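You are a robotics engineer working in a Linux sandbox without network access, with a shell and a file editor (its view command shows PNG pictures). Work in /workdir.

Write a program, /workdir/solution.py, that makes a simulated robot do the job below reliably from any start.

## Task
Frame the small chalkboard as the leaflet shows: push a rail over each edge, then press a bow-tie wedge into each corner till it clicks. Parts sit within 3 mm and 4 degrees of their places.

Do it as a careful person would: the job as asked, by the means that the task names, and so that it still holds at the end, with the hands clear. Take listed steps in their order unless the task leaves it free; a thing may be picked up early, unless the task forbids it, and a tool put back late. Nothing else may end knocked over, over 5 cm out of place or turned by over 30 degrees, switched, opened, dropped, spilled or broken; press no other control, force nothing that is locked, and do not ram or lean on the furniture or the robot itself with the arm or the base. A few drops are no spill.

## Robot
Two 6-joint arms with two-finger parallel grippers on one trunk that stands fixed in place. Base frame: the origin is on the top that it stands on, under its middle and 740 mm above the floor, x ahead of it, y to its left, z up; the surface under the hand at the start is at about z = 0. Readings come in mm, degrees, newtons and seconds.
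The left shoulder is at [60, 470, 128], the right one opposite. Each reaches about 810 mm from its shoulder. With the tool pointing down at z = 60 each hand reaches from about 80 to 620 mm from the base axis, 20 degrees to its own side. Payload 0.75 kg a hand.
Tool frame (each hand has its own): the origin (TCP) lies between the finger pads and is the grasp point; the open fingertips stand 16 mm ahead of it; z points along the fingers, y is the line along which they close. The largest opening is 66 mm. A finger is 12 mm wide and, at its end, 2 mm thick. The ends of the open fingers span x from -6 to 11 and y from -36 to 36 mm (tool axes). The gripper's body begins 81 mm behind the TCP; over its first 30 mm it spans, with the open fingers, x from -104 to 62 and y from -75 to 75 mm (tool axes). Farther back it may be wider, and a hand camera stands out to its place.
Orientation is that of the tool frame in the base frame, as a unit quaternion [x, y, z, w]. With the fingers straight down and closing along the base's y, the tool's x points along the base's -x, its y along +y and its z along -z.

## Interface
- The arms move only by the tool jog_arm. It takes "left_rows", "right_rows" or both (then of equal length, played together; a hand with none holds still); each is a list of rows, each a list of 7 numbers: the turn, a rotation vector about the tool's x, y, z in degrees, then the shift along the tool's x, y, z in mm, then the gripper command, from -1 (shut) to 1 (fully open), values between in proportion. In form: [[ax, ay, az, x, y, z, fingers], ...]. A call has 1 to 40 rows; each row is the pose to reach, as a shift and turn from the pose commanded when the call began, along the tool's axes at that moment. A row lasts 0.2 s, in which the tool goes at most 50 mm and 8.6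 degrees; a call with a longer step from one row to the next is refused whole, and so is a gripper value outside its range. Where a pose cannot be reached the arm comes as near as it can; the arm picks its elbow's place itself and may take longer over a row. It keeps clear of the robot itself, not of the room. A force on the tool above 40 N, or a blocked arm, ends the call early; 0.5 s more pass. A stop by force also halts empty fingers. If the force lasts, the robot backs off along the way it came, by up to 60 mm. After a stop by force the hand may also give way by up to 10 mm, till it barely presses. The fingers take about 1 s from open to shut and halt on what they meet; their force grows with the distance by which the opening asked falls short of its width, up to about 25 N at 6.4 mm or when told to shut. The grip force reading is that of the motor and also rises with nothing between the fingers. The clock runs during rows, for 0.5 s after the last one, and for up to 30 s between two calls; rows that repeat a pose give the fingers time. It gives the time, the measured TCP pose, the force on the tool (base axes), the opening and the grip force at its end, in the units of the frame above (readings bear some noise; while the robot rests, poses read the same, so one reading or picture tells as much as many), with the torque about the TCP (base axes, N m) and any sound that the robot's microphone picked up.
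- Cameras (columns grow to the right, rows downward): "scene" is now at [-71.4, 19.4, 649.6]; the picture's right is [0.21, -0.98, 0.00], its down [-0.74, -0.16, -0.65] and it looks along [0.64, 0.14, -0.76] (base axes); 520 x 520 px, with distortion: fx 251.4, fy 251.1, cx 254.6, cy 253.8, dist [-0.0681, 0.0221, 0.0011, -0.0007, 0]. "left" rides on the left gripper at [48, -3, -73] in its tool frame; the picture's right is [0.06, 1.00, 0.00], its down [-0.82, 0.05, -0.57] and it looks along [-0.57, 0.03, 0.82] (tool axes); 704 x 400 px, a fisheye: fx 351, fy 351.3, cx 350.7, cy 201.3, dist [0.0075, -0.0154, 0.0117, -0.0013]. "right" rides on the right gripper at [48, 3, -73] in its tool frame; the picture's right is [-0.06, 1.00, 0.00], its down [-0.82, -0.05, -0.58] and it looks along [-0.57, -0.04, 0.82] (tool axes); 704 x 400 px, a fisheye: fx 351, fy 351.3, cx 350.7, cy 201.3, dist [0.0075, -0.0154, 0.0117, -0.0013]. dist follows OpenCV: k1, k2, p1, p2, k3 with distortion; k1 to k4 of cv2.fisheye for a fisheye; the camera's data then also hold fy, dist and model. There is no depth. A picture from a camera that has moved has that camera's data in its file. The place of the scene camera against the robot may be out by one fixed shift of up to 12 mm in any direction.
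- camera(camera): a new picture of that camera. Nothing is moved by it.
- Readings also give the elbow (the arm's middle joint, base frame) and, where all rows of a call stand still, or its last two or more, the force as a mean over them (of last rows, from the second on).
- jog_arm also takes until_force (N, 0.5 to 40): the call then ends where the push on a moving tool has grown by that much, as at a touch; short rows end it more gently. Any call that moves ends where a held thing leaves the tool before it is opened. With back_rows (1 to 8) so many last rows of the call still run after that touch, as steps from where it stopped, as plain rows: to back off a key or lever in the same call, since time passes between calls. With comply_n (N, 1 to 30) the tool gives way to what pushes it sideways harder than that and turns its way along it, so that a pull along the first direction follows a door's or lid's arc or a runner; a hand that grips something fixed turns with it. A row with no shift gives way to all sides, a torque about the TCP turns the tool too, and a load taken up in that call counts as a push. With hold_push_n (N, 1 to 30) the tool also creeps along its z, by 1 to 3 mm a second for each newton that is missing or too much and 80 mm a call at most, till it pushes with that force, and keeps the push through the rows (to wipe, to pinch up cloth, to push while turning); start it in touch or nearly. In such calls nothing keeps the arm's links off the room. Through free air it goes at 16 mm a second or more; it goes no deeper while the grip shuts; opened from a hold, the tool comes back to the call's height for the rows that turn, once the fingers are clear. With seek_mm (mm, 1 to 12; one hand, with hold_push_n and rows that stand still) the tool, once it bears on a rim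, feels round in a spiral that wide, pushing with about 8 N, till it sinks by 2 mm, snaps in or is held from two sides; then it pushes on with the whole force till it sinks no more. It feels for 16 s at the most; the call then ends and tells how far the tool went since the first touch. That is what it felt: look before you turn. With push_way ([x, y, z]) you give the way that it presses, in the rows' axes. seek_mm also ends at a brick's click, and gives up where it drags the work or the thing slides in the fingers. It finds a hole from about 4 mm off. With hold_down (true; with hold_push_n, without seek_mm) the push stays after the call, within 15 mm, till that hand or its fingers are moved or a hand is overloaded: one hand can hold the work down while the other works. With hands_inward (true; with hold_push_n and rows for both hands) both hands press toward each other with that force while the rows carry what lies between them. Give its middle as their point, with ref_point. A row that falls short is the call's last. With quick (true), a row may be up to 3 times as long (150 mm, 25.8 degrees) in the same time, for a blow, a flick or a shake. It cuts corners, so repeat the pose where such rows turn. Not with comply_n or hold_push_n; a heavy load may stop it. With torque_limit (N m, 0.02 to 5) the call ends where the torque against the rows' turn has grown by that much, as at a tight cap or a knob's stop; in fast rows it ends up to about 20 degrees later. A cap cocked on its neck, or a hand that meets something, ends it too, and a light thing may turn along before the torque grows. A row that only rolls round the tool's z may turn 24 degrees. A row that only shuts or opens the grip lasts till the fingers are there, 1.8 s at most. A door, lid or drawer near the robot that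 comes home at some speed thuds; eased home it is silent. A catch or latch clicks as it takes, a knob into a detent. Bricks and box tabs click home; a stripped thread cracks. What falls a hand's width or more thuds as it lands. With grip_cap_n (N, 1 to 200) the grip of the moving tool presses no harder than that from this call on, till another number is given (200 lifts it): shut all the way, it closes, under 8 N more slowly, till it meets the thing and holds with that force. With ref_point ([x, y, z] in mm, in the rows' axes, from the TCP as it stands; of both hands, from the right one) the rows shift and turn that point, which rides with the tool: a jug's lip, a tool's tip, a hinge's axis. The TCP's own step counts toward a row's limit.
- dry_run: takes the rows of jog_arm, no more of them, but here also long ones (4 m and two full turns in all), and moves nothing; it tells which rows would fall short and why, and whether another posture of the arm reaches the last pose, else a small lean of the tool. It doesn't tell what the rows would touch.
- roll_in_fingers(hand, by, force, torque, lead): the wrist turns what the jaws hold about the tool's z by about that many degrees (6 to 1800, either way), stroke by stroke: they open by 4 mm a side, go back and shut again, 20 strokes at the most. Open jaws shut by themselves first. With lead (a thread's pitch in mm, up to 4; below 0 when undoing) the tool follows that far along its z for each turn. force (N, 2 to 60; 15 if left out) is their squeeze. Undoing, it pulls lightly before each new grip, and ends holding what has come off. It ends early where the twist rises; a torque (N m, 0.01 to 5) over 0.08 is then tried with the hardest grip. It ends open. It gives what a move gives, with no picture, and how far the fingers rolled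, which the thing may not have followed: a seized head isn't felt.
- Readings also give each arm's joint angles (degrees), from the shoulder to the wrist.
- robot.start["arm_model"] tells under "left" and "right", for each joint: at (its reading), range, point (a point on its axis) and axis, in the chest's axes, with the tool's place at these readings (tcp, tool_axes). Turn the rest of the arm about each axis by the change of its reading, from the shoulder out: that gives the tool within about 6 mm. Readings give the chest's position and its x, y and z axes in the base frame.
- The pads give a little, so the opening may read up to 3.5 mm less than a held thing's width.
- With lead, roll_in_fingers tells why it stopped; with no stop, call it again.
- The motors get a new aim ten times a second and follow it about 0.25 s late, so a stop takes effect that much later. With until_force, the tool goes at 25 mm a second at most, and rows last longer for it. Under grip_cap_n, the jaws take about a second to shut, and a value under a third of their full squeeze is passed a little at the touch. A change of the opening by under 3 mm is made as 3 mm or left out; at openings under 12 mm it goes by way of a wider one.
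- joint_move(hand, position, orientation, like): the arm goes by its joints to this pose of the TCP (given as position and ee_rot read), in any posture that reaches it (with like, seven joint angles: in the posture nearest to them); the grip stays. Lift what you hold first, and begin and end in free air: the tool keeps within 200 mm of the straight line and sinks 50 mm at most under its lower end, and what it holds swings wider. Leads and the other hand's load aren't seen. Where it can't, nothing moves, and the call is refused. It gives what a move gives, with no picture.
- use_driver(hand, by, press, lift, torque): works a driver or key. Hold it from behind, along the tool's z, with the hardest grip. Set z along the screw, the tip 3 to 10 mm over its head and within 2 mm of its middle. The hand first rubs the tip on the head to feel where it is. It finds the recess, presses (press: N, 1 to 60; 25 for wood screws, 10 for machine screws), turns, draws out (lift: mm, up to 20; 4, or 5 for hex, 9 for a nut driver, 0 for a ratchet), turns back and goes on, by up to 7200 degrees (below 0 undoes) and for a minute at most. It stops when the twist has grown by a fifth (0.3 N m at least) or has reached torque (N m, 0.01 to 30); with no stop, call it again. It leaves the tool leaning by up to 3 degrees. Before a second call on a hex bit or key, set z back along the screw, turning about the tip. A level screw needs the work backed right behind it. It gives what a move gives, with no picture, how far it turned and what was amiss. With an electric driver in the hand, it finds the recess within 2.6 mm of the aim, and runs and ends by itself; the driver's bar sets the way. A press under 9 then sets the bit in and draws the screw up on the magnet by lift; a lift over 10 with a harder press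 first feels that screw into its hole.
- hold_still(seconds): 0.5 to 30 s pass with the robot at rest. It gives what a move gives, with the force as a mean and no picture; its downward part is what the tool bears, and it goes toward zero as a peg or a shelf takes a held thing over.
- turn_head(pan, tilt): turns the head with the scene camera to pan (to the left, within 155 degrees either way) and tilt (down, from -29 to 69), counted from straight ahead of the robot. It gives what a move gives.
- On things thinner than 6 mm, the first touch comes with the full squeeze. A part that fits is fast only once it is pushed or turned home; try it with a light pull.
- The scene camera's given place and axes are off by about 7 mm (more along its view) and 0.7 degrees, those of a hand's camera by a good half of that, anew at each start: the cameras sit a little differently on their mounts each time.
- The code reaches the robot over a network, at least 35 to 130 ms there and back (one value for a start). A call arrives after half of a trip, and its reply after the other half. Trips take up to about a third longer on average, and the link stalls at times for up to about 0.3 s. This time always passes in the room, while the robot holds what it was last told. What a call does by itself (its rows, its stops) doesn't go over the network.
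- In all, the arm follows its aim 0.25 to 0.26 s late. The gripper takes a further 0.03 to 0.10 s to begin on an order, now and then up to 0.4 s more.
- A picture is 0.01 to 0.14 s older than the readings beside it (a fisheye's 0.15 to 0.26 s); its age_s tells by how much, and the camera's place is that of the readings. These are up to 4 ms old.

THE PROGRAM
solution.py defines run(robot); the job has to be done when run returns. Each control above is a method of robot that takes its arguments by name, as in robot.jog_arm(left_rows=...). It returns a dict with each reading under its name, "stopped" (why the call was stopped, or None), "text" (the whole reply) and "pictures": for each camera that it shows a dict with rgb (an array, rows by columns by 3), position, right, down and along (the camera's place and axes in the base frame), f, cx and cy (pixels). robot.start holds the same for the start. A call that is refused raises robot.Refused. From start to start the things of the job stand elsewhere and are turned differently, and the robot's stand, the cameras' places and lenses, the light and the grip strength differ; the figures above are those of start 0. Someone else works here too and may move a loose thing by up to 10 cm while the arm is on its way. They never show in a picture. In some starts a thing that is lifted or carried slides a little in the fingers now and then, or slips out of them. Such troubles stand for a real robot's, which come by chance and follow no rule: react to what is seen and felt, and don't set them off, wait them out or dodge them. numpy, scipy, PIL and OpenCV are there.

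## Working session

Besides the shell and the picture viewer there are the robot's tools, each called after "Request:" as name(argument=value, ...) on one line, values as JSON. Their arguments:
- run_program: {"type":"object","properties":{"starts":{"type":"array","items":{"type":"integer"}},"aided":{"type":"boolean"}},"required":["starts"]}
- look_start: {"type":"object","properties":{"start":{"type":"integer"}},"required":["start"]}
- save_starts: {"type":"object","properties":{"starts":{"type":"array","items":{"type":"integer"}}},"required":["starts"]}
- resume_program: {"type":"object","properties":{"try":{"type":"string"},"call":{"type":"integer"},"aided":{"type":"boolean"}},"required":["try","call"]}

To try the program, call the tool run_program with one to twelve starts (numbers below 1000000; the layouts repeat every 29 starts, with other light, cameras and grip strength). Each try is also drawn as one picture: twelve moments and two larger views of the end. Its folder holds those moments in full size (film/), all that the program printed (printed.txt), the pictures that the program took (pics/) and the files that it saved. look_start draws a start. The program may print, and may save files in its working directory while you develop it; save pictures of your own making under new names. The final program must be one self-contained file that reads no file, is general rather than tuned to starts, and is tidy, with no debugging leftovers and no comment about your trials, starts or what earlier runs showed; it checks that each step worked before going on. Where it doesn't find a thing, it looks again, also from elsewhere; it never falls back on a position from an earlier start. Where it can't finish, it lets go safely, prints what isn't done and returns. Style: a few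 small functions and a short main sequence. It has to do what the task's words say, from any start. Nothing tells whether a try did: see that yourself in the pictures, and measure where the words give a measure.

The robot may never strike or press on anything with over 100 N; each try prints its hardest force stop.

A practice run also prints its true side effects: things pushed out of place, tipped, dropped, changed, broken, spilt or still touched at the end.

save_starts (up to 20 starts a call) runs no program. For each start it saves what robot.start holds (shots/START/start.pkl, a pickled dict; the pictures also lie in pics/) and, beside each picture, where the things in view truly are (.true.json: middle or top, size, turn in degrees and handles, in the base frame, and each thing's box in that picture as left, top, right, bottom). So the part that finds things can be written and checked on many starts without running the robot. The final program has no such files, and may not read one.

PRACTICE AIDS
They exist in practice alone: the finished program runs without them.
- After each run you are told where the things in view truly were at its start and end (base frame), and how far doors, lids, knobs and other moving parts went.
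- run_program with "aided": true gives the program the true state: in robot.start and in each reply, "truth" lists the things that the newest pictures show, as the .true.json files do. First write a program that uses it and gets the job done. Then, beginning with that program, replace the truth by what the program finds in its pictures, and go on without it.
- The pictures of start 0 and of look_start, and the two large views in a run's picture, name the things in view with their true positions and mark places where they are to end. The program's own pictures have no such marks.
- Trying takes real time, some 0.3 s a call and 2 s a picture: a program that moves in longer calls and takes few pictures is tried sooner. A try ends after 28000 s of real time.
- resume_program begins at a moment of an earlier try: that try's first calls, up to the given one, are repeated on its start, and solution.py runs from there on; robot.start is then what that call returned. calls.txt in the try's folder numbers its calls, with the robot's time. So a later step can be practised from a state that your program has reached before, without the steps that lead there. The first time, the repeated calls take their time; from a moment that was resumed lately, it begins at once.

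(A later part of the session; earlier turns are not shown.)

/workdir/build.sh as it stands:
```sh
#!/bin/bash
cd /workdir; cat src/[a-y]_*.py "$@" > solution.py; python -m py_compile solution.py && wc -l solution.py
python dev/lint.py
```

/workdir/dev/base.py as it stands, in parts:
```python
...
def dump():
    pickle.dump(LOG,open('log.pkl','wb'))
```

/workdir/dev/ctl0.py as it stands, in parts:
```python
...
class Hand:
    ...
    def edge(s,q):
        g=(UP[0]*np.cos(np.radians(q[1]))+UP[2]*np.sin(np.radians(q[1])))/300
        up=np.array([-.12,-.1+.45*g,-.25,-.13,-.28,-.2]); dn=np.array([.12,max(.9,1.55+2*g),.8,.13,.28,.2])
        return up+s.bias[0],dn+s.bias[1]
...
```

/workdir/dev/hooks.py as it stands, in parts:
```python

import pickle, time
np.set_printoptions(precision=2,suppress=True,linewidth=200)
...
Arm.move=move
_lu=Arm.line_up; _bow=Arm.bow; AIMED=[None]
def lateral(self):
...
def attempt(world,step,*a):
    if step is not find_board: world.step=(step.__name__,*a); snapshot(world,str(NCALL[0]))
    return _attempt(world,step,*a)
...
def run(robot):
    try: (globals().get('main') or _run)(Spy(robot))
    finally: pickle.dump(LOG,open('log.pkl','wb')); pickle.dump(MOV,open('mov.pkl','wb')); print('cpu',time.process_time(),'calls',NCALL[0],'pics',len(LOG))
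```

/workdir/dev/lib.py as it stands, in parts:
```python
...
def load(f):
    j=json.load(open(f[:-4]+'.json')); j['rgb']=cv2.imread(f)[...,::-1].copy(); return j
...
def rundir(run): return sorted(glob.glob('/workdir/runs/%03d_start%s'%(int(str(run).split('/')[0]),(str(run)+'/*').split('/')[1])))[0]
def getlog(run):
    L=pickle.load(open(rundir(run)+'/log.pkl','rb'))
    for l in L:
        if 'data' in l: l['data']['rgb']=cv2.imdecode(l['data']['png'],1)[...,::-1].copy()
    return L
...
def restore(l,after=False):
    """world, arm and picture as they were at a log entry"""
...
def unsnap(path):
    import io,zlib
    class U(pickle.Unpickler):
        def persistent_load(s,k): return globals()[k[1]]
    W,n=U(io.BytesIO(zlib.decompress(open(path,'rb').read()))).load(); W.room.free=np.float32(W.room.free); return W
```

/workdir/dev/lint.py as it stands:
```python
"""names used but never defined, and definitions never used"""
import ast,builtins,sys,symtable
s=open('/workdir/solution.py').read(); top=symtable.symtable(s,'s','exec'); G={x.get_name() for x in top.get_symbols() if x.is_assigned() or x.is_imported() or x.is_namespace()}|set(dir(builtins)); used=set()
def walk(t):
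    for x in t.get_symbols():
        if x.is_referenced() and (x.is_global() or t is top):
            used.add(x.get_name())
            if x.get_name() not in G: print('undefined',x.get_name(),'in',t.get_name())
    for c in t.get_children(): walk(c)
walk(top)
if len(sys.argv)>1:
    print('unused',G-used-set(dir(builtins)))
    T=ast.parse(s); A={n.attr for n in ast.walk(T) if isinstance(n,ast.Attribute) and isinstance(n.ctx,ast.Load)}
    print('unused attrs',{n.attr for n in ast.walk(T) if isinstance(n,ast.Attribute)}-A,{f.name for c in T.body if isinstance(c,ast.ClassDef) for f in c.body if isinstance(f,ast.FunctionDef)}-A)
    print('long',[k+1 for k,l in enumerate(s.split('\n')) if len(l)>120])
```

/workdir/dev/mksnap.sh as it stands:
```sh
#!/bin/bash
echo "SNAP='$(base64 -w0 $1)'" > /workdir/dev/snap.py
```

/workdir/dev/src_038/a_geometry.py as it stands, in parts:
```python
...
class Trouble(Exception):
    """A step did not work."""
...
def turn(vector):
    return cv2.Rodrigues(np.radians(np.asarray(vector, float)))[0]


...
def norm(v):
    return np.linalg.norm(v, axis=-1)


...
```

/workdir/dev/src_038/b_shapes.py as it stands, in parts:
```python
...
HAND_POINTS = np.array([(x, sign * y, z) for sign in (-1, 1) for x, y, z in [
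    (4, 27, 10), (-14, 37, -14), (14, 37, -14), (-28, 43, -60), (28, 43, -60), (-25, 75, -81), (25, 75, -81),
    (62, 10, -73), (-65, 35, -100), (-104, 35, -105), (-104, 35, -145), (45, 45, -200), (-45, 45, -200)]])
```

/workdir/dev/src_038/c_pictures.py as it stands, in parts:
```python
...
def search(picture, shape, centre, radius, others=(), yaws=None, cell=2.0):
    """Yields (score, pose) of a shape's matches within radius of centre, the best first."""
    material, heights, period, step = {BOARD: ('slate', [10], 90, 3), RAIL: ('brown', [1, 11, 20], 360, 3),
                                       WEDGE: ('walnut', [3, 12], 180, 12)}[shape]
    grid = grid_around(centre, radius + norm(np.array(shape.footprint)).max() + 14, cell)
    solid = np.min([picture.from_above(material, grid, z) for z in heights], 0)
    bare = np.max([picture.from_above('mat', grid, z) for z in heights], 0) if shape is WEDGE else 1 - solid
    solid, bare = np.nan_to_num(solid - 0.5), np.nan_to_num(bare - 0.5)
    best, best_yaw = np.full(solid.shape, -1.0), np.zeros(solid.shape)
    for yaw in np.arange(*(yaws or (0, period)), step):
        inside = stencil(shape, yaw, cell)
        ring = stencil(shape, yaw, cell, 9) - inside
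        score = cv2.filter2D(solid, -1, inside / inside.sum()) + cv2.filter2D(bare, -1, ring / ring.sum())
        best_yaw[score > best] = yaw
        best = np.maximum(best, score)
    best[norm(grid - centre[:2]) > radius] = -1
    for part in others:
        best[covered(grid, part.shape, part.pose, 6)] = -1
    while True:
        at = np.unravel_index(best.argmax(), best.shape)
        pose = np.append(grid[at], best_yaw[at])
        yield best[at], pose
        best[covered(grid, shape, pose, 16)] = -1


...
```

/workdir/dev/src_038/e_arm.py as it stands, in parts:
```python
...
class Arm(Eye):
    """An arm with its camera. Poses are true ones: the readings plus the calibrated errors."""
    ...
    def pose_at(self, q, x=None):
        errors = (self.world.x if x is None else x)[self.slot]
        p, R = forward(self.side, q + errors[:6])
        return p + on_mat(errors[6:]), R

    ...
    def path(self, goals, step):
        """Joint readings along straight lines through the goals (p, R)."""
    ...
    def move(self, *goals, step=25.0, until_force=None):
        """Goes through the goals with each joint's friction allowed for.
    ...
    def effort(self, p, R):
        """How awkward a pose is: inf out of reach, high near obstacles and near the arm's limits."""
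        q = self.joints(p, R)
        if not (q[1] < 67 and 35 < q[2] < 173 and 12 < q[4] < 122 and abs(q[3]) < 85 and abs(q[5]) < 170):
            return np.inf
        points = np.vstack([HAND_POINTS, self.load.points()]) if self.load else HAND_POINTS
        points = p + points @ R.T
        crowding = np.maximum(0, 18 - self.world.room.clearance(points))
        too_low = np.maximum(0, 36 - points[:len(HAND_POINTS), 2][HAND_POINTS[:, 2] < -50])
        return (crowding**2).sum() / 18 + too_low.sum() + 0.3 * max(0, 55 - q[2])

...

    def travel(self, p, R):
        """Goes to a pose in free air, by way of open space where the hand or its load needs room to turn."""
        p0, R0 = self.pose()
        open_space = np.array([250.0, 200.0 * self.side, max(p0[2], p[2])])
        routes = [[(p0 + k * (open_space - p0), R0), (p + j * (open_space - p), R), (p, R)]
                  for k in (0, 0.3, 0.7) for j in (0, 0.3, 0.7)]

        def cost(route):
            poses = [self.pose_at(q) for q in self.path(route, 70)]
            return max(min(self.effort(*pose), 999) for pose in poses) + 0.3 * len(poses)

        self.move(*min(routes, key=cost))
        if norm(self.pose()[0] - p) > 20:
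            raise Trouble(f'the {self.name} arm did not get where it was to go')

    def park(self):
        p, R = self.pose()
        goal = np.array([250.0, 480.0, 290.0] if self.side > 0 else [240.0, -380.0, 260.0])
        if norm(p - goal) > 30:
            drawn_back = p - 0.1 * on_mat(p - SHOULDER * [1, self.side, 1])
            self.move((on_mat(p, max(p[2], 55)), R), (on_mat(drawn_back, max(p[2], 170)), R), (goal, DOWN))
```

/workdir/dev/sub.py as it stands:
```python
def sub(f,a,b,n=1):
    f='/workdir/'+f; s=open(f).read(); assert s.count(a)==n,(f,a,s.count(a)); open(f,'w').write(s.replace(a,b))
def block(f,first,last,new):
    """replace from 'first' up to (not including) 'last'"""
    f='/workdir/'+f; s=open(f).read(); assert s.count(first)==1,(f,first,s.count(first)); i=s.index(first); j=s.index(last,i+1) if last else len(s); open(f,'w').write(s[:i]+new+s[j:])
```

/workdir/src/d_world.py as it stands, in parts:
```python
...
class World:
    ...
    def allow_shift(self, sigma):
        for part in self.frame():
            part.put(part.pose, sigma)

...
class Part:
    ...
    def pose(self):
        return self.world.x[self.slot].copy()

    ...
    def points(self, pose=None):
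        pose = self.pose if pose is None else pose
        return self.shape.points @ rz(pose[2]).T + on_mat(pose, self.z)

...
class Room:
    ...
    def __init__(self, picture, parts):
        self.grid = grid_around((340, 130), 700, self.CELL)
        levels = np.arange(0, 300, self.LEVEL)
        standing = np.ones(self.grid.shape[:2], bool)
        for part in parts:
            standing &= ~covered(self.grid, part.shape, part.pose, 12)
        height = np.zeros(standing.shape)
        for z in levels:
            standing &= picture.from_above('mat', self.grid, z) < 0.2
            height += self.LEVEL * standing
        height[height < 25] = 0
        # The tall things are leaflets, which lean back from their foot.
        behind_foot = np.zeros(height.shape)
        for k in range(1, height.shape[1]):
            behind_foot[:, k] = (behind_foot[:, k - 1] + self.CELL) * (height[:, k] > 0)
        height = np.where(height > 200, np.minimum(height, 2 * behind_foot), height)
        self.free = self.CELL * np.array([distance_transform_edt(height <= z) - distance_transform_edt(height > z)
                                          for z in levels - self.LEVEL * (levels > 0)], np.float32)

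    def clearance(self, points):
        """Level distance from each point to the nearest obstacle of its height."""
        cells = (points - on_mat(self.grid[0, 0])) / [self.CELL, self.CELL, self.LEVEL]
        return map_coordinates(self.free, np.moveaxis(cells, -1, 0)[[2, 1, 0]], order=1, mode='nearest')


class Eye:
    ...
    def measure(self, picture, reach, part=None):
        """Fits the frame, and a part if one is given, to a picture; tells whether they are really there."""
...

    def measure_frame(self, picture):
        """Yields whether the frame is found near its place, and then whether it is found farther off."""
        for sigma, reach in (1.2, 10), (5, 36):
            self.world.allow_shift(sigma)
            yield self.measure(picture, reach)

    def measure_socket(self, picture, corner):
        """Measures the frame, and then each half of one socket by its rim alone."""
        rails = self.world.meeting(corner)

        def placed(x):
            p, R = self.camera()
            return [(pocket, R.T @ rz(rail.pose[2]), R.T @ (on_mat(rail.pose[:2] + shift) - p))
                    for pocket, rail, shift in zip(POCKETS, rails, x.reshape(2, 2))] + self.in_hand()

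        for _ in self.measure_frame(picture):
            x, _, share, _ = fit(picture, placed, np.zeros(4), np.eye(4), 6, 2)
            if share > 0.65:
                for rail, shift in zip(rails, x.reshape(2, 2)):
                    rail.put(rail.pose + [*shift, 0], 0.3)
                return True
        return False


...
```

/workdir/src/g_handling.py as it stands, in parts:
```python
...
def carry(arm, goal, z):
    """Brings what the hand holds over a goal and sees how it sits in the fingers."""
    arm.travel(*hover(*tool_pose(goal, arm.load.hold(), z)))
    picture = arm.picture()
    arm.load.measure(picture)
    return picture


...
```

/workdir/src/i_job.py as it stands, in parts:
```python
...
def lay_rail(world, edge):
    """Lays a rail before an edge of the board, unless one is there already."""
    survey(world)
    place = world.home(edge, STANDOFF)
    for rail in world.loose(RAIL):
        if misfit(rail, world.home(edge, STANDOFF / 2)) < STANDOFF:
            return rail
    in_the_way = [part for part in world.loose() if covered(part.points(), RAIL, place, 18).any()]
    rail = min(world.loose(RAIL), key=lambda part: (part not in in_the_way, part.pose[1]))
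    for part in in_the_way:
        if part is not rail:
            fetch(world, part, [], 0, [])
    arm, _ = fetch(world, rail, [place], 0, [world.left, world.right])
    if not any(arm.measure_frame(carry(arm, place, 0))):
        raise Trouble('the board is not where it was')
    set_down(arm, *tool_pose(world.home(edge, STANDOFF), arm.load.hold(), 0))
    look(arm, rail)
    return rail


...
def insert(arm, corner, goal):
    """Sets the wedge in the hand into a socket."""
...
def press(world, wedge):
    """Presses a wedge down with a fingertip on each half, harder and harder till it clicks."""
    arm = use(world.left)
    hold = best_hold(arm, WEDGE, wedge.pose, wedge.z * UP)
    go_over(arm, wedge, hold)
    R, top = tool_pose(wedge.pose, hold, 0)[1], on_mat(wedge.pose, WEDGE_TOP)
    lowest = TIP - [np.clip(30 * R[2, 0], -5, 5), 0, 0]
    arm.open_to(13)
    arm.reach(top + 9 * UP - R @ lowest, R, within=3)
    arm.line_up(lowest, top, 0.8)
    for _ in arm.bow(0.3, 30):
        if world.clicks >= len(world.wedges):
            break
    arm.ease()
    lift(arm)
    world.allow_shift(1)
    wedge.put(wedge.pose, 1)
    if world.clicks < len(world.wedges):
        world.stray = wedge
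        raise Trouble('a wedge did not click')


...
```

View /workdir/dev/m1.png

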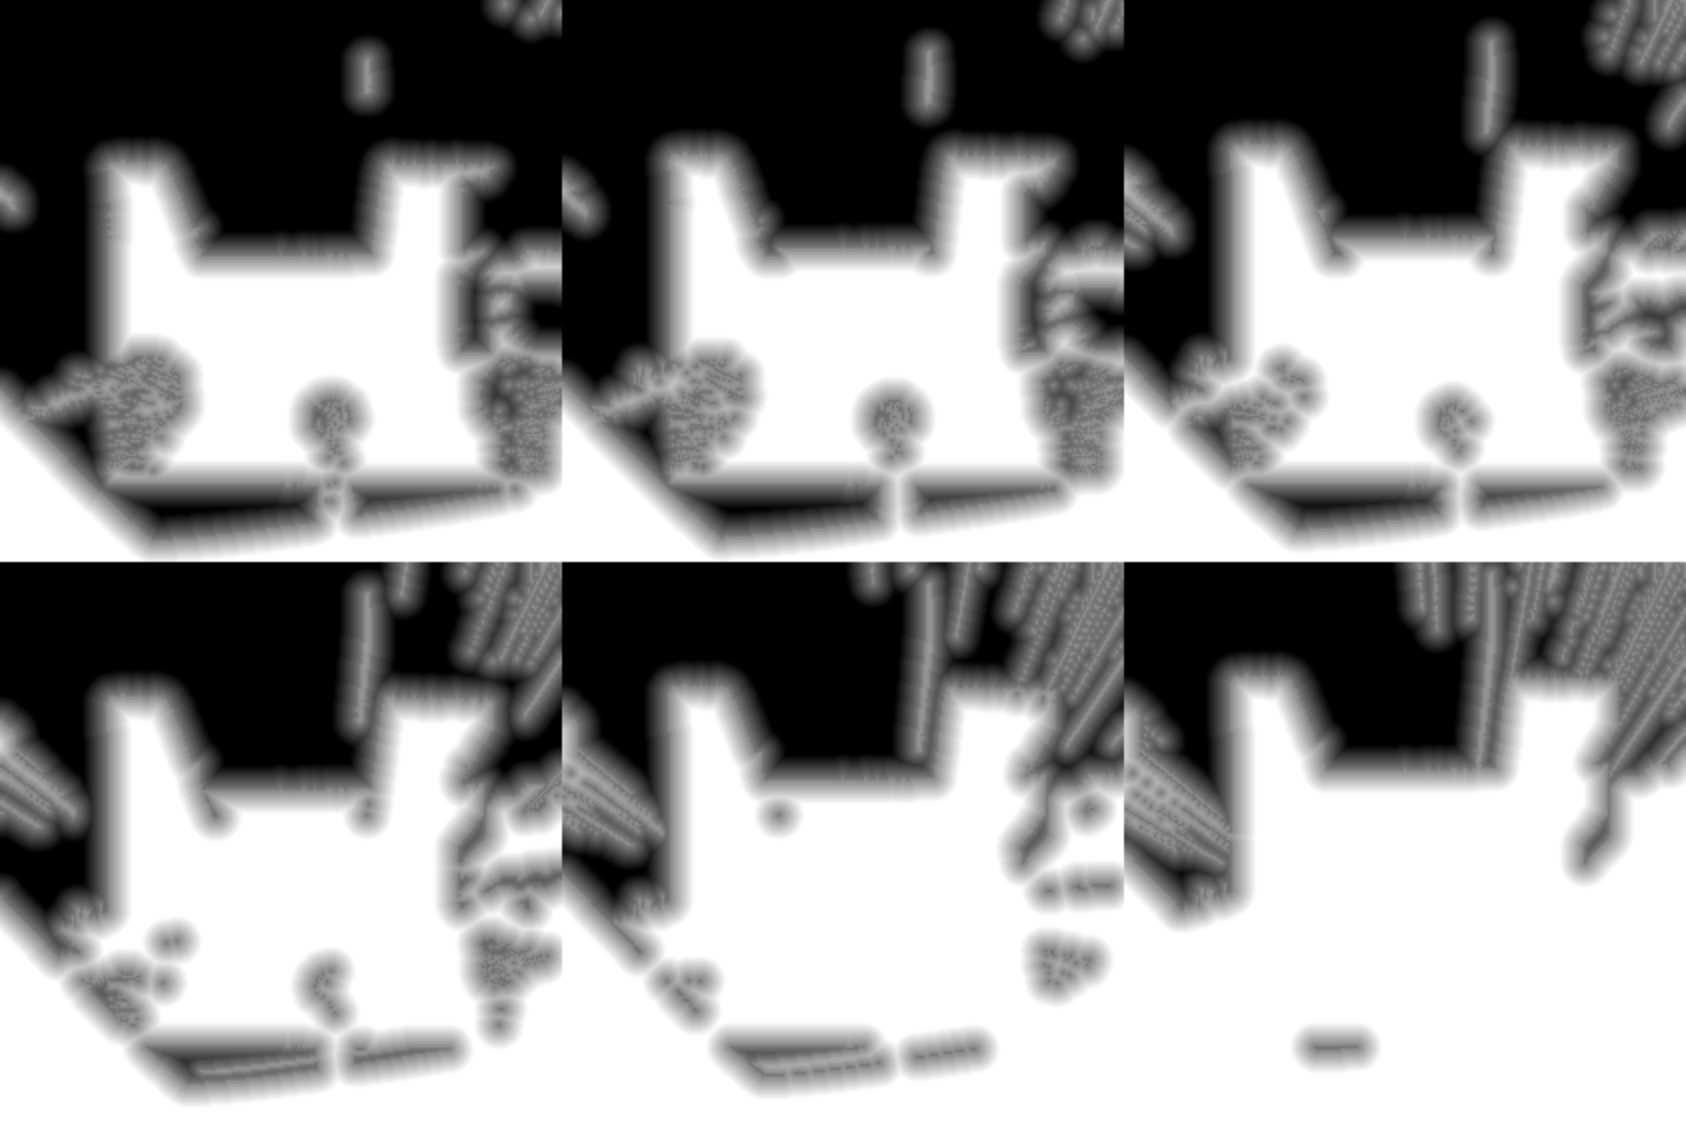

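```bash
cd /workdir && cat > /tmp/ed4.py <<'EOF'
import sys; sys.path.insert(0,'/workdir/dev')
from sub import *
block('src/e_arm.py','    def travel(self, p, R):','    def park(self):','''    def route(self, p, R):
        """Goals that lead to a pose, by way of open space where the hand or its load needs room to turn."""
        p0, R0 = self.pose()
        unavoidable = min(max(self.effort(p0, R0), self.effort(p, R)), 20)

        def goals(stops):
            return list(zip([*stops, p], (R0, R0, R, R)))

        def rated(stops):
            efforts = np.minimum([self.effort(*self.pose_at(q)) for q in self.path(goals(stops), 45)], 999)
            return efforts.sum() + 0.3 * len(efforts), efforts.max() < unavoidable + 3, stops

        open_space, rng = np.array([230.0, 200.0 * self.side, max(p0[2], p[2])]), np.random.default_rng(0)
        best = min((rated(np.array([p0, p0 + k * (open_space - p0), p + j * (open_space - p)]))
                    for k in (0, 0.3, 0.7) for j in (0, 0.3, 0.7)), key=lambda option: option[0])
        for _ in range(300):
            if best[1]:
                break
            stops = best[2] + rng.normal(size=3) * [45, 45, 25] * (rng.random((3, 1)) < 0.6)
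            stops[:, 2] = stops[:, 2].clip(min(p0[2], p[2]))
            best = min(best, rated(stops), key=lambda option: option[0])
        return goals(best[2])

    def travel(self, p, R):
        self.move(*self.route(p, R))
        if norm(self.pose()[0] - p) > 20:
            raise Trouble(f'the {self.name} arm did not get where it was to go')

''')
sub('src/e_arm.py','''        too_low = np.maximum(0, 36 - points[:len(HAND_POINTS), 2][HAND_POINTS[:, 2] < -50])
''','''        too_low = np.maximum(0, 38 - np.delete(points[:, 2], np.flatnonzero(HAND_POINTS[:, 2] > -50)))
''')
sub('src/d_world.py','''        height = np.where(height > 200, np.minimum(height, 2 * behind_foot), height)
''','''        beyond_mat = (height[:, abs(self.grid[0, :, 0] - 420) < 220] > 200).mean(1) > 0.9
        height = np.where(height > 200, np.minimum(height, 2 * behind_foot), height)
        # What stands on the next table keeps back from its edge.
        height[beyond_mat] = np.minimum(height, 0.8 * self.CELL * distance_transform_edt(height))[beyond_mat]
''')
sub('src/c_pictures.py','''    best[norm(grid - centre[:2]) > radius] = -1
''','''    best[(norm(grid - centre[:2]) > radius) | (grid[..., 0] < 50)] = -1
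''')
sub('src/i_job.py','''    if not any(arm.measure_frame(carry(arm, place, 0))):
        raise Trouble('the board is not where it was')
''','''    world.allow_shift(1)
    arm.measure(carry(arm, place, 0), 10)
''')
sub('src/d_world.py','''    def measure_frame(self, picture):
        """Yields whether the frame is found near its place, and then whether it is found farther off."""
        for sigma, reach in (1.2, 10), (5, 36):
            self.world.allow_shift(sigma)
            yield self.measure(picture, reach)

''','')
sub('src/d_world.py','''        for _ in self.measure_frame(picture):
            x, _,''','''        for sigma, reach in (1.2, 10), (5, 36):
            self.world.allow_shift(sigma)
            self.measure(picture, reach)
            x, _,''')
EOF
python /tmp/ed4.py; cd dev; cat > t35.py <<'EOF'
"""t35.py run/start ...: replan all travels with the room of the last snapshot"""
from lib import *
import time
for run in sys.argv[1:]:
    L=getlog(run); M=pickle.load(open(rundir(run)+'/mov.pkl','rb')); snaps=sorted(int(os.path.basename(f)[:-5]) for f in glob.glob(rundir(run)+'/*.snap')); T=0
    for m in M:
        if len(m['goals'])>=3 and norm(m['goals'][-1]-m['goals'][-2])<1e9 and m['tag']!='survey':
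            ls=[l for l in L if l['call']<m['call'] and l['arm']==m['arm'] and ('load1' in l or not m['load'])]
            if not ls or m['call']<30: continue
            W,A,P=restore(ls[-1])
            if not m['load']: A.load=None
            W.room=unsnap(rundir(run)+'/%d.snap'%([s for s in snaps if s>m['call']] or snaps[-1:])[0] if run!='39/6' or m['call']>338 else rundir(run)+'/278.snap').room
            A.q=m['q0']; old=[A.pose_at(g) for g in m['goals']]
            if old[-1][0][2]>240 and abs(old[-1][0][1])>370: continue
            def rate(route):
                P=list(map(A.pose_at,A.path(route,15))); pts=np.vstack([HAND_POINTS,A.load.points()]) if A.load else HAND_POINTS
                X=np.array([p+pts@R.T for p,R in P]); c=W.room.clearance(X).min(1)
                return max(A.effort(*x) for x in P),c.min(),c[0],c[-1],X[...,2].min(),len(P)
            t=time.time(); new=A.route(*old[-1]); t=time.time()-t; T+=t; a,b=rate(old),rate(new)
            if a[0]>12 or b[0]>8 or t>.5: print(run,m['call'],m['arm'],m['tag'],'old %.0f c%.0f (%.0f %.0f) z%.0f n%d'%a,' new %.0f c%.0f (%.0f %.0f) z%.0f n%d'%b,'%.1fs'%t)
    print('time',T)
EOF
python t35.py 39/6 39/3 38/5 38/9 39/0
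```

```text
39/6 31 right calibrate old 142 c-17 (-17 100) z194 n22  new 98 c-12 (-12 100) z194 n46 0.0s
39/6 53 right carry old 17 c51 (51 67) z32 n48  new 2 c51 (51 67) z37 n53 0.0s
39/6 90 right fetch old 144 c-18 (-13 22) z62 n32  new 75 c-8 (-8 22) z62 n55 0.0s
39/6 129 left carry old 121 c50 (67 50) z14 n67  new 2 c50 (70 50) z36 n89 0.1s
39/6 176 left carry old 31 c-5 (21 100) z48 n94  new 0 c17 (18 100) z51 n99 0.1s
39/6 293 left carry old 276 c-22 (2 60) z39 n58  new 6 c7 (7 60) z50 n71 0.1s
39/6 299 left let_go old 251 c-20 (58 13) z47 n59  new 1 c13 (51 13) z52 n63 0.2s
39/6 350 left fetch old 0 c18 (18 87) z63 n26  new 8 c8 (8 87) z63 n28 0.0s
39/6 485 left close_corner old 0 c17 (17 90) z84 n44  new 10 c7 (7 90) z84 n46 0.0s
39/6 521 left close_corner old 0 c18 (18 91) z84 n44  new 8 c8 (8 91) z84 n46 0.0s
39/6 557 left close_corner old 0 c17 (17 90) z84 n44  new 8 c7 (7 90) z84 n46 0.0s
time 1.8793933391571045
39/3 149 right carry old 60 c28 (35 86) z23 n54  new 4 c11 (38 86) z48 n82 0.1s
39/3 342 left carry old 30 c33 (100 37) z31 n25  new 1 c37 (100 37) z40 n46 0.0s
time 2.078756809234619
38/5 55 right carry old 28 c89 (89 100) z28 n40  new 2 c65 (89 100) z37 n53 0.0s
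38/5 60 right let_go old 28 c90 (100 90) z28 n48  new 1 c63 (100 90) z45 n59 0.1s
38/5 85 right carry old 38 c93 (93 100) z25 n39  new 0 c38 (91 100) z45 n51 0.1s
38/5 364 left fetch old 26 c1 (60 1) z61 n43  new 26 c1 (66 1) z61 n54 1.4s
38/5 373 left carry old 50 c-3 (-3 61) z44 n55  new 46 c-3 (6 61) z43 n75 0.0s
time 3.263993501663208
38/9 30 left fetch old 1 c16 (16 91) z62 n33  new 16 c6 (6 91) z62 n34 0.0s
38/9 69 right calibrate old 125 c-15 (-15 100) z194 n22  new 74 c-8 (6 100) z194 n45 0.0s
38/9 91 right carry old 12 c34 (34 65) z33 n42  new 0 c32 (34 65) z38 n52 0.0s
38/9 100 left steer old 0 c18 (18 97) z70 n34  new 10 c8 (8 97) z70 n35 0.0s
38/9 134 right fetch old 126 c-15 (-13 48) z63 n27  new 36 c-0 (-0 48) z63 n47 0.0s
38/9 152 left steer old 0 c16 (16 100) z70 n40  new 14 c7 (7 100) z70 n40 0.0s
38/9 182 left fetch old 0 c18 (18 34) z62 n48  new 11 c8 (8 34) z62 n47 0.0s
38/9 212 left carry old 49 c24 (41 27) z24 n110  new 0 c27 (54 27) z45 n114 0.1s
38/9 251 left fetch old 0 c17 (17 52) z63 n33  new 11 c8 (8 52) z63 n34 0.0s
38/9 303 left fetch old 0 c18 (18 30) z62 n40  new 10 c9 (9 30) z62 n40 0.0s
38/9 538 left fetch old 0 c18 (18 98) z62 n43  new 10 c9 (9 98) z62 n44 0.0s
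38/9 614 left fetch old 0 c15 (17 18) z62 n45  new 12 c7 (7 18) z62 n46 0.0s
38/9 706 right fetch old 120 c-15 (-14 23) z62 n56  new 41 c-2 (-2 23) z62 n72 0.1s
38/9 725 left fetch old 0 c18 (18 99) z62 n59  new 11 c8 (8 99) z62 n59 0.0s
38/9 878 left locate old 1 c15 (15 98) z121 n39  new 17 c6 (6 98) z121 n40 0.0s
38/9 917 left fetch old 0 c17 (17 100) z62 n43  new 11 c8 (8 100) z62 n44 0.0s
time 2.157911539077759
39/0 32 left fetch old 3 c11 (11 100) z63 n43  new 14 c4 (4 100) z63 n44 0.0s
39/0 108 left steer old 5 c11 (11 100) z70 n41  new 21 c4 (4 100) z70 n43 0.0s
39/0 134 left fetch old 0 c18 (18 100) z63 n28  new 9 c9 (9 100) z63 n28 0.0s
39/0 196 left fetch old 0 c17 (17 81) z63 n42  new 12 c7 (7 81) z63 n43 0.0s
39/0 272 left fetch old 0 c17 (17 57) z62 n44  new 12 c8 (8 57) z62 n46 0.0s
39/0 292 left locate old 1 c16 (16 100) z121 n35  new 16 c6 (6 100) z121 n35 0.0s
39/0 361 left fetch old 0 c17 (17 20) z62 n34  new 13 c7 (7 20) z62 n35 0.0s
39/0 434 left fetch old 0 c18 (18 89) z62 n41  new 11 c8 (8 89) z62 n43 0.0s
39/0 555 left let_go old inf c77 (77 88) z49 n54  new inf c15 (77 88) z49 n78 0.2s
39/0 565 left locate old 0 c16 (16 99) z121 n37  new 13 c7 (7 99) z121 n38 0.0s
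39/0 583 left fetch old 1 c16 (16 89) z62 n42  new 15 c6 (6 89) z62 n43 0.0s
39/0 650 left locate old 1 c15 (15 97) z121 n37  new 18 c5 (5 97) z121 n38 0.0s
39/0 701 left locate old 0 c18 (18 96) z121 n37  new 10 c8 (8 96) z121 n38 0.0s
39/0 746 left locate old 0 c16 (16 95) z121 n37  new 14 c7 (7 95) z121 n39 0.0s
39/0 797 left locate old 0 c16 (16 95) z121 n37  new 13 c7 (7 95) z121 n39 0.0s
39/0 821 left locate old 2 c14 (14 99) z121 n37  new 22 c4 (4 99) z121 n39 0.0s
39/0 863 left fetch old 0 c17 (17 98) z62 n58  new 12 c8 (8 98) z62 n59 0.0s
39/0 1024 left fetch old 0 c17 (17 95) z62 n58  new 11 c8 (8 95) z62 n59 0.0s
39/0 1034 left close_corner old 0 c18 (18 50) z84 n53  new 9 c9 (9 50) z84 n54 0.0s
39/0 1042 left fetch old 0 c18 (18 95) z62 n58  new 10 c8 (8 95) z62 n59 0.0s
39/0 1132 left fetch old 1 c16 (16 95) z62 n59  new 15 c6 (6 95) z62 n59 0.0s
time 3.214785099029541
```

```bash
cd /workdir && awk '($1>=272 && $1<=300) || ($1>=434 && $1<=700)' runs/039_start0/trace.txt | grep -vE "board|survey|easiest|measure True|SNAP" | sed 's/  */ /g' | cut -c1-330
```

```text
273 look left W[447. 323. 168.]
274 -> True 0.1s
274 grasp left [447.38 321.84 21.9 ] y-100l0s0 28
275 . move True z 41.9 miss [-0.76 1.05 0.14] [-0.06 0.06 -0.11] F [-0.1 -0.4 -0.4]
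276 . move True z 21.9 miss [0.81 0.17 0.88] [0.05 0.03 0.07] F [ 0.9 -0.2 1.3]
280 load [0.89 0.55] [-0.79 0.01 2.5 -0.02 -0.26 0.03] w 27.0
280 insert left 270 [276.46 34.74 -44.33]
280 carry left [276.46 34.74 -44.33] 22
283 load [0.96 0.94] [-0.07 0.08 0.14 0.01 -0.45 -0.01] w 27.0
283 gaps [-0.57 -0.44 -0.53] [-0.79 -0.27 0. ] [ 0.34 -1.18 0.05] [ 1.01 -0.63 0.48] share 1.00
284 . move True z 54.9 miss [0.61 0.44 0.05] [ 0.09 -0.32 0.25] F [-1.5 2.8 -1.3]
284 sink left [ 3.37 0.09 22.96] [276.51 34.45 20.6 ] 1.30
287 # stopped in row 10 (left hand): the held thing left the tool; the commanded pose is now the []
287 !! sink Trouble('a part slipped out of the fingers')
287 !! insert Trouble('a part slipped out of the fingers')
287 !! fit_wedge Trouble('a part slipped out of the fingers')
287 let_go right
287 let_go left
289 recover 
289 locate left W[277.7 31.57 -44.35]
300 -> ([[-0.72, -0.62, 0.3], [0.67, -0.53, 0.53], [-0.17, 0.58, 0.8]], array([267.67, 35.13, 21.09])) 1.2s
300 lay_flat left W[277.6 31.6 -44.35] y-43l10s35 [267.67 35.13 21.09]
435 look left W[200.73 -13.93 86.7 ]
436 -> True 0.2s
436 grasp left [200.76 -13.2 23.19] y-1l10s0 28
437 . move True z 43.2 miss [ 0.3 0.62 -0.37] [ 0.25 -0.2 0.21] F [-0.6 2.6 -1.5]
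438 . move True z 23.2 miss [-0.19 -0.65 0.41] [ 0.05 -0.05 0.04] F [-0.1 -1.8 2.6]
442 load [0.96 0.82] [-0.63 -0.03 1.31 0.03 -0.06 -0.07] w 27.0
442 insert left 0 [456.67 37.2 45.74]
442 carry left [456.67 37.2 45.74] 22
444 load [0.82 0.79] [ 0.01 0.01 0.21 0.03 -0.02 -0.06] w 27.0
444 gaps [ 0.34 -0.06 0.11] [-0.15 -0.32 -0.04] [ 1.33 -1.2 0.9 ] [-1.06 -1.07 -0.97] share 1.00
445 . move True z 55.4 miss [-1.02 -0.62 -0.03] [-0.2 0.05 -0.19] F [ 3.1 -4. 0.2]
445 sink left [ 6.02 0. 22.72] [456.22 37.4 20.6 ] 1.30
448 . lined up 3 [0.3 -0.0 34.1]
451 . lined up 2 [0.1 0.2 29.5]
454 . lined up 1 [-0.2 -0.3 26.5]
459 . bow [0.8 -0.3 33.0] F0 [-0.0 0.4 29.3] F0 [0.1 1.0 27.9] F-1 [-0.1 -0.5 26.6] F1 [0.3 -0.5 23.3] F-1 [0.5 -0.6 23.1] F0 [1.2 -1.4 21.7] F1 [0.7 -1.4 18.0] F0 n 8
460 -> 0.31 0.0s
461 . move True z 93.2 miss [ 0.66 -0.03 -4.02] [ 0.31 0.41 -0.1 ] F [ 4.7 -5.2 0.9]
461 carry left [456.22 37.4 45.81] 22
463 load [1.02 1. ] [-0.04 0.04 -0.05 0.03 -1.87 -0.06] w 27.0
463 gaps [ 1.11 -0.61 0.32] [ 0.21 -0.17 -0.36] [ 1.72 -0.69 1. ] [-1.06 -1.07 -0.97] share 1.00
464 . move True z 55.2 miss [ 0.38 -0.83 4.81] [-0.6 -0.37 -0.12] F [-4.3 4.6 -1.3]
464 sink left [ 5.8 0.04 22.65] [455.98 37.5 20.6 ] 1.30
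465 . lined up 1 [-0.1 0.3 38.7]
470 . lined up 4 [-0.3 0.2 32.3]
474 . lined up 1 [0.3 0.2 30.1]
476 . lined up 1 [-0.6 -0.0 28.5]
482 . bow [0.6 -0.1 38.2] F-0 [-0.2 0.3 32.4] F1 [-0.1 0.2 32.4] F-0 [0.2 0.6 30.1] F-1 [0.4 0.3 29.9] F1 [-0.3 0.4 26.9] F1 [0.1 -0.1 25.7] F2 [0.7 -0.2 24.4] F1 [0.8 -0.1 23.8] F2 [0.4 -0.3 20.7] F0 [0.3 -0.6 19.2] F0 n 11
483 -> -5.43 0.1s
484 . move True z 99.0 miss [ 0.46 0.28 -3.87] [ 0.45 0.34 -0.18] F [-3.8 5.3 -2.1]
484 carry left [455.98 37.5 45.76] 22
486 load [0.89 0.83] [-0.01 0.01 0.13 0.02 -0.66 -0.04] w 27.0
486 gaps [ 1.38 -0.52 0.28] [ 0.19 -0.22 -0.18] [ 1.82 -1.03 0.86] [-1.05 -1.07 -0.97] share 1.00
487 . move True z 55.2 miss [ 1.05 -0.73 4.83] [-0.19 -0.3 -0.08] F [ 1.1 -0.5 1.1]
487 sink left [ 5.71 -0.01 22.68] [455.72 37.77 20.6 ] 1.30
488 . lined up 1 [-0.3 0.1 36.6]
499 . lined up 5 [-0.2 0.3 23.0]
504 . bow [0.1 -0.1 36.6] F1 [-0.0 0.2 35.4] F1 [-0.3 0.3 31.5] F0 [-0.2 0.2 31.3] F1 [-0.1 0.3 29.6] F2 [1.0 -0.5 29.1] F2 [0.0 0.0 21.8] F2 [0.3 -0.2 20.8] F2 [0.6 0.2 20.3] F2 [0.7 0.2 20.5] F8 s[1.5 -1.2 19.1] F3 n 11
505 -> -1.07 0.1s
506 . move True z 94.6 miss [-0.29 0.58 -2.99] [ 0.28 0.52 -0. ] F [-2.1 3.6 -2. ]
506 carry left [455.72 37.77 45.71] 22
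508 load [0.91 0.84] [-0.03 0.01 0.02 0.01 -0.1 -0.03] w 27.0
508 gaps [ 1.34 -1.4 0.46] [-0.89 0.21 -0.52] [ 1.31 -2.23 1.02] [-1.05 -1.07 -0.97] share 1.00
509 . move True z 55.0 miss [-0.93 0.3 4.05] [-0.31 -0. 0.14] F [-5.3 7.1 -1.4]
509 sink left [ 5.66 0.01 22.58] [456.56 38.39 20.6 ] 1.30
510 . lined up 1 [-0.2 -0.1 37.7]
512 . lined up 1 [0.4 0.0 35.7]
516 . lined up 2 [-0.2 0.2 32.5]
522 . lined up 5 [-0.1 0.1 27.9]
529 . bow [0.2 -0.5 37.7] F1 [0.5 0.0 35.5] F0 [0.8 -0.3 34.7] F2 [0.4 -0.5 32.3] F2 [0.4 0.0 26.3] F2 [0.4 0.3 25.9] F-1 [-0.4 1.0 24.2] F2 [-1.2 1.2 21.8] F0 [-0.6 0.2 20.6] F7 s[-1.4 0.5 20.1] F-2 [-0.9 0.1 18.5] F5 n 11
530 -> 0.36 0.1s
531 . move True z 93.1 miss [ 0.42 -0.52 -1.35] [ 0.02 0.12 -0.11] F [ 5.1 -4.9 0.7]
531 carry left [456.56 38.39 45.7 ] 22
533 load [0.89 0.84] [-0.03 0.05 0.14 0.02 -0.1 0. ] w 27.0
533 gaps [ 1.88 -0.16 -0.05] [-0.38 0.24 0.46] [ 1.91 -2.65 0.55] [-1.05 -1.07 -0.96] share 1.00
534 . move True z 54.9 miss [ 0.71 -0.37 3.9 ] [-0.32 -0.33 -0.01] F [-2.4 3.5 -0.6]
534 sink left [ 5.59 0.05 22.55] [455.82 38.58 20.6 ] 1.30
537 . lined up 3 [-0.0 -0.2 36.2]
539 . lined up 1 [-0.0 0.0 31.5]
551 . bow [-0.1 0.1 31.1] F2 [0.1 0.1 28.9] F2 [-0.7 0.3 26.7] F1 [-0.5 0.6 26.4] F3 [-0.7 0.8 22.1] F1 [-1.1 1.1 20.6] F-0 [-1.1 1.1 20.6] F2 [-1.0 1.0 20.5] F5 [-0.8 0.7 20.5] F3 [-0.7 0.7 20.4] F8 s[0.5 -0.5 19.8] F8 s[0.8 -0.8 18.8] F6 n 13
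552 -> -0.62 0.1s
553 . move True z 94.0 miss [ 0.7 -0.04 -4.72] [ 0.28 0.13 -0.15] F [ 6.9 -7.1 1.9]
553 !! insert Trouble('a wedge does not go into its socket')
553 !! fit_wedge Trouble('a wedge does not go into its socket')
553 let_go right
553 let_go left
555 set_down left [201.25 -13.64 23.18] y-0l10s0
556 . move True z 50.2 miss [-1.23 2.67 -0.64] [ 0.2 -0.25 0.13] F [-0.1 2.2 -0.6]
557 . move True z 50.2 miss [-0.8 0.79 0.94] [-0.06 0.11 0.08] F [ 0.3 4.3 -1.4]
558 . move True z 22.2 miss [ 0.46 -0.12 1.52] [ 0.22 -0.21 0.12] F [-0.8 1. 12.5]
558 release left
562 recover 
562 locate left W[200.23 -13.56 89.72]
573 -> ([[0.02, -0.99, -0.11], [1.0, 0.02, 0.03], [-0.03, -0.11, 0.99]], array([200.27, -14.05, -0.36])) 1.2s
573 fit_wedge 0
573 close_corner 0
577 gaps [ 0.24 -0.06 -0.57] [-0.53 0.08 1.04] [-0.6 -2.88 -0.45] [-0.06 -1.03 -0.02] share 1.00
580 -> B[364.11 126.58 0.84] R[272.49 124.29 -89.15] R[365.72 34.78 1.42] R[457.47 129.35 90.38] R[ 362.42 218.38 -179.17] W[276.7 34.13 -44.12] W[ 234. -232. 168.] W[200.26 -14.05 88.8 ] W[ 405. -247. 0.] 0.6s
580 fetch W[200.26 -14.05 88.8 ] ([455.86 39.18 45.9 ] [455.86 39.18 225.9 ]) 16 (left)
582 -> (left [-0. -1.35 23.19]y-90l10s0 [455.86 39.18 45.9 ]) 0.0s
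584 look left W[200.26 -14.05 88.8 ]
585 -> True 0.2s
585 grasp left [200.68 -13.68 23.19] y-0l10s0 28
586 . move True z 43.2 miss [ 0.48 0.75 -1.35] [ 0.14 -0.44 0.09] F [-0.1 0.9 -0.6]
587 . move True z 23.2 miss [ 0.63 0.15 -0.14] [ 0.14 -0.16 0.26] F [ 0.4 -2.1 2.6]
591 load [0.93 0.67] [-0.61 -0.05 1.22 0.03 -0.02 -0.08] w 27.0
591 insert left 0 [455.86 39.18 45.9 ]
591 carry left [455.86 39.18 45.9 ] 22
593 load [0.89 0.88] [ 0.02 0.03 0.2 0.02 -0.03 -0.04] w 27.0
593 gaps [ 0.19 -0.01 -0.38] [-0.51 0.02 0.77] [-0.2 -2.15 -0.24] [-0.4 -0.68 -0.15] share 1.00
594 . move True z 54.7 miss [-0.49 0.5 2.48] [-0.21 0.04 0.17] F [-1.5 1.1 0.1]
594 sink left [ 6.7 0.02 21.86] [455.65 38.91 20.6 ] 1.30
598 . lined up 4 [0.2 -0.1 37.2]
601 . lined up 2 [-0.3 -0.0 33.5]
606 . lined up 1 [-0.1 -0.1 26.2]
610 . bow [0.9 -1.0 37.3] F0 [-0.3 0.1 33.3] F0 [-0.0 -0.3 33.1] F2 [-0.3 -0.3 30.3] F2 [-0.7 0.3 27.3] F-0 [-0.1 -0.1 26.0] F0 [0.1 -0.3 25.4] F2 [0.2 -0.2 20.8] F2 [0.3 -0.8 18.6] F7 n 9
611 -> 0.84 0.0s
611 release left 13
613 press W[455.34 38.35 46.09]
615 . move True z 85.7 miss [0.93 0.11 0.61] [-0.21 -0.02 -0.11] F [ 4.1 -5.6 1.3]
616 look left W[455.34 38.35 46.09]
617 -> True 0.2s
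619 . move True z 55.2 miss [ 0.71 -0.93 2.3 ] [-0.15 -0.11 0.15] F [ 2.8 -5.1 1.1]
643 # stopped in row 3 (left hand): the force on the tool passed its limit at 43 N (the readings []
643 . bow [1.4 -2.0 28.7] F25 [1.6 -2.1 28.8] F20 [1.6 -2.2 28.7] F22 [1.7 -1.9 28.7] F23 [1.8 -2.1 28.6] F31 [1.9 -2.2 28.6] F28 [1.9 -2.3 28.6] F26 [2.0 -2.4 28.5] F30 [1.9 -2.6 28.7] F31 [2.0 -2.7 28.7] F30 [2.1 -3.0 28.6] F39 [2.5 -2.8 28.5] F5 n 24
645 . move True z 100.2 miss [0.22 0.31 4.51] [-0.23 -0.14 -0.08] F [-3.4 4.1 -2.5]
645 !! press Trouble('a wedge did not click')
645 !! fit_wedge Trouble('a wedge did not click')
645 let_go right
645 let_go left
647 recover 
647 locate left W[457.85 36.75 46.72]
657 -> ([[0.76, -0.64, 0.07], [0.6, 0.75, 0.28], [-0.23, -0.17, 0.96]], array([457.66, 34.8 , 17.38])) 1.2s
657 lay_flat left W[457.92 36.72 46.72] y-142l14s-10 [457.66 34.8 17.38]
697 !! lay_flat Trouble('a fallen part is out of reach')
697 !! recover Trouble('a fallen part is out of reach')
697 let_go right
697 let_go left
698 recover 
698 locate left W[457.92 36.72 46.72]
```

```bash
cd /workdir && python - <<'EOF'
import sys; sys.path.insert(0,'/workdir/dev')
from sub import *
sub('dev/hooks.py',"_lu=Arm.line_up;","""SND=[]; _send=Arm.send
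def send(self,aims,**k):
    q0,a0=self.q,self.aim
    try: return _send(self,aims,**k)
    finally: SND.append(dict(arm=self.name,call=NCALL[0],q0=q0,a0=a0,aims=np.float32(aims[-6:]),q=self.q,F=self.force,by=sys._getframe(1).f_code.co_name,tag=TAG[0],load=bool(self.load),stopped=bool(self.reply['stopped']),J=self.reply[self.name+'_joint angles']))
Arm.send=send
_lu=Arm.line_up;""")
sub('dev/hooks.py',"import pickle, time","import pickle, time, sys")
sub('dev/hooks.py',"pickle.dump(MOV,open('mov.pkl','wb'));","pickle.dump(MOV,open('mov.pkl','wb')); pickle.dump(SND,open('snd.pkl','wb'));")
EOF
cat > dev/go1.py <<'EOF'
def main(robot):
    world=unsnap(robot); attempt(world,globals()[world.step[0]],world.step[1])
EOF
dev/mksnap.sh runs/039_start0/424.snap; ./build.sh dev/hooks.py dev/snap.py dev/go1.py >/dev/null;  awk '$1>=657 && $1<=853' runs/039_start0/trace.txt | grep -vE "board|survey|easiest|measure True|SNAP" | sed 's/  */ /g' | cut -c1-230
```

```text
657 -> ([[0.76, -0.64, 0.07], [0.6, 0.75, 0.28], [-0.23, -0.17, 0.96]], array([457.66, 34.8 , 17.38])) 1.2s
657 lay_flat left W[457.92 36.72 46.72] y-142l14s-10 [457.66 34.8 17.38]
697 !! lay_flat Trouble('a fallen part is out of reach')
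697 !! recover Trouble('a fallen part is out of reach')
697 let_go right
697 let_go left
698 recover 
698 locate left W[457.92 36.72 46.72]
708 -> ([[0.73, -0.68, 0.05], [0.68, 0.73, 0.09], [-0.1, -0.03, 0.99]], array([458.23, 35.75, 16.37])) 1.3s
708 fit_wedge 0
708 press W[458.23 35.75 43.04]
710 . move True z 85.7 miss [0.13 1.35 0.3 ] [ 0.12 -0.01 -0.14] F [-4.8 5.6 -1.6]
711 look left W[458.23 35.75 43.04]
712 -> True 0.2s
714 . move True z 55.2 miss [ 1.1 -0.01 -1.06] [ 0.07 -0.03 0.01] F [ 5. -5.6 0.5]
716 . lined up 2 [0.1 0.2 34.2]
739 # stopped in row 3 (left hand): the force on the tool passed its limit at 40 N (the readings []
739 . bow [1.5 -1.8 28.7] F17 [1.5 -2.0 28.6] F26 [1.6 -2.1 28.6] F25 [1.8 -2.1 28.4] F22 [1.8 -2.2 28.3] F26 [1.9 -2.3 28.3] F24 [1.9 -2.4 28.2] F29 [1.9 -2.5 28.2] F28 [2.0 -2.6 28.1] F36 [1.8 -2.9 28.3] F32 [1.8 -3.1 28.3] F31 
741 . move True z 97.4 miss [0.56 0.85 5.29] [-0.35 -0.46 -0.03] F [ 1.9 -3.2 0.8]
741 !! press Trouble('a wedge did not click')
741 !! fit_wedge Trouble('a wedge did not click')
741 let_go right
741 let_go left
743 recover 
743 locate left W[459.48 35.4 45.77]
753 -> ([[0.76, -0.64, 0.04], [0.57, 0.71, 0.41], [-0.29, -0.3, 0.91]], array([459.28, 32.15, 17.43])) 1.2s
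753 lay_flat left W[459.54 35.38 45.76] y-143l17s-17 [459.28 32.15 17.43]
793 !! lay_flat Trouble('a fallen part is out of reach')
793 !! recover Trouble('a fallen part is out of reach')
793 let_go right
793 let_go left
794 recover 
794 locate left W[459.54 35.38 45.76]
804 -> ([[-0.77, 0.63, 0.08], [-0.59, -0.75, 0.29], [0.24, 0.18, 0.95]], array([459.05, 32.98, 17.01])) 1.3s
804 lay_flat left W[459.56 35.38 45.76] y37l-14s10 [459.05 32.98 17.01]
809 grasp left [457.45 36.93 39.34] y43l16s-10 13
810 . move True z 59.3 miss [0.21 1.45 0.61] [ 0.24 0.08 -0.06] F [ 0.4 -0.7 -0.4]
811 . move True z 39.3 miss [ 0.86 -0.31 3.24] [-0.09 -0.23 -0.03] F [ 1.9 -1.7 5.9]
812 . move True z 39.3 miss [ 0.87 -0.39 3.01] [-0.04 -0.33 -0.02] F [ 0.9 -1. 8.7]
813 . move True z 39.3 miss [ 0.87 -0.39 2.91] [-0.04 -0.33 -0.02] F [ 0.2 -1. 9.7]
816 # stopped in row 3 (left hand): the held thing left the tool; the commanded pose is now the []
816 !! lay_flat Trouble('a part slipped out of the fingers')
816 !! recover Trouble('a part slipped out of the fingers')
816 let_go right
816 let_go left
818 recover 
818 locate left W[ 455.41 32.79 -142.24]
828 -> ([[0.78, -0.6, -0.21], [0.63, 0.72, 0.28], [-0.02, -0.35, 0.94]], array([459.23, 25.4 , 16.89])) 1.3s
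828 lay_flat left W[ 455.44 32.78 -142.24] y-141l1s-20 [459.23 25.4 16.89]
832 grasp left [457.77 27.86 39.36] y-51l16s-1 28
833 . move True z 59.4 miss [-0.13 0.24 -0.03] [-0.07 -0.13 -0.01] F [-0.5 -0.1 0.1]
834 . move True z 39.4 miss [0.27 0.06 0.98] [-0.14 -0.15 0.03] F [ 1.2 -1.8 7.6]
838 set_down left [198. -17.15 22.05] y-90l-4s-0
839 . move True z 49.1 miss [0.43 1.17 0.2 ] [ 0.14 -0.25 0.08] F [-1.1 5. -1.2]
840 . move True z 21.1 miss [ 0.66 -0.85 4.81] [-0. -0.31 -0.02] F [ 0.9 -1.8 15.8]
840 release left
842 locate left W[197.75 -12.14 0.13]
853 -> ([[-1.0, -0.01, -0.08], [0.01, -1.0, 0.02], [-0.08, 0.02, 1.0]], array([199.78, -6.28, 0.64])) 1.1s
853 fit_wedge 0
853 close_corner 0
```

Request:
resume_program(try="039_start0", call=424)

```text
start 0: the program crashed; ended at 752 s after 0 calls; force stops 0; side effects: none; picture: runs/040_start0/film.png
truly, at the start (base frame, mm): grooved frame rail middle [298.0, 423.0, 11.0], turned 96.0 degrees; grooved frame rail middle [296.0, -28.0, 11.0], turned 172.0 degrees; grooved frame rail middle [292.0, -134.0, 11.0], turned 3.0 degrees; grooved frame rail middle [245.0, 272.0, 11.0], turned -3.0 degrees; bow-tie wedge middle [491.0, 461.0, 7.0], turned 8.0 degrees; bow-tie wedge middle [444.0, 324.0, 7.0], turned 124.0 degrees; bow-tie wedge middle [229.0, -227.0, 7.0], turned -60.0 degrees; bow-tie wedge middle [399.0, -242.0, 7.0], turned -50.0 degrees; small lettered chalkboard middle [360.0, 125.0, 8.0], turned -90.0 degrees; frame leaflet middle [605.0, 202.0, 133.0], turned -93.0 degrees; pumpkin rib middle [300.0, -349.0, 67.0], turned 90.0 degrees; pumpkin rib middle [365.0, -349.0, 67.0], turned 90.0 degrees; pumpkin rib middle [430.0, -349.0, 67.0], turned 90.0 degrees; lantern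 roof middle [285.0, 672.0, 34.0], turned -88.0 degrees
truly, at the end (base frame, mm): grooved frame rail middle [359.0, 217.0, 11.0], turned 180.0 degrees; grooved frame rail middle [269.0, 125.0, 11.0], turned -90.0 degrees; grooved frame rail middle [361.0, 33.0, 11.0], turned 0.0 degrees; grooved frame rail middle [453.0, 126.0, 11.0], turned 90.0 degrees; bow-tie wedge middle [271.0, 35.0, 20.0], turned -90.0 degrees; bow-tie wedge middle [193.0, -12.0, 7.0], turned -136.0 degrees; bow-tie wedge middle [229.0, -227.0, 7.0], turned -60.0 degrees; bow-tie wedge middle [399.0, -242.0, 7.0], turned -50.0 degrees; small lettered chalkboard middle [361.0, 125.0, 8.0], turned -90.0 degrees; pumpkin rib middle [300.0, -349.0, 67.0], turned 90.0 degrees; pumpkin rib middle [365.0, -349.0, 67.0], turned 90.0 degrees; pumpkin rib middle [430.0, -349.0, 67.0], turned 90.0 degrees; slotted oak stand middle [365.0, -535.0, 64.0], turned -90.0 degrees; frame leaflet middle [605.0, 202.0, 133.0], turned -93.0 degrees; pumpkin leaflet middle [619.0, -535.0, 133.0], turned -90.0 degrees
cpu 0.53091899 calls 424 pics 0
Traceback (most recent call last):
  File "solution.py", line 1674, in run
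    try: (globals().get('main') or _run)(Spy(robot))
         ~~~~~~~~~~~~~~~~~~~~~~~~~~~~~~~^^^^^^^^^^^^
  File "solution.py", line 1678, in main
    world=unsnap(robot); attempt(world,globals()[world.step[0]],world.step[1])
                                       ~~~~~~~~~^^^^^^^^^^^^^^^
KeyError: 'g'
```

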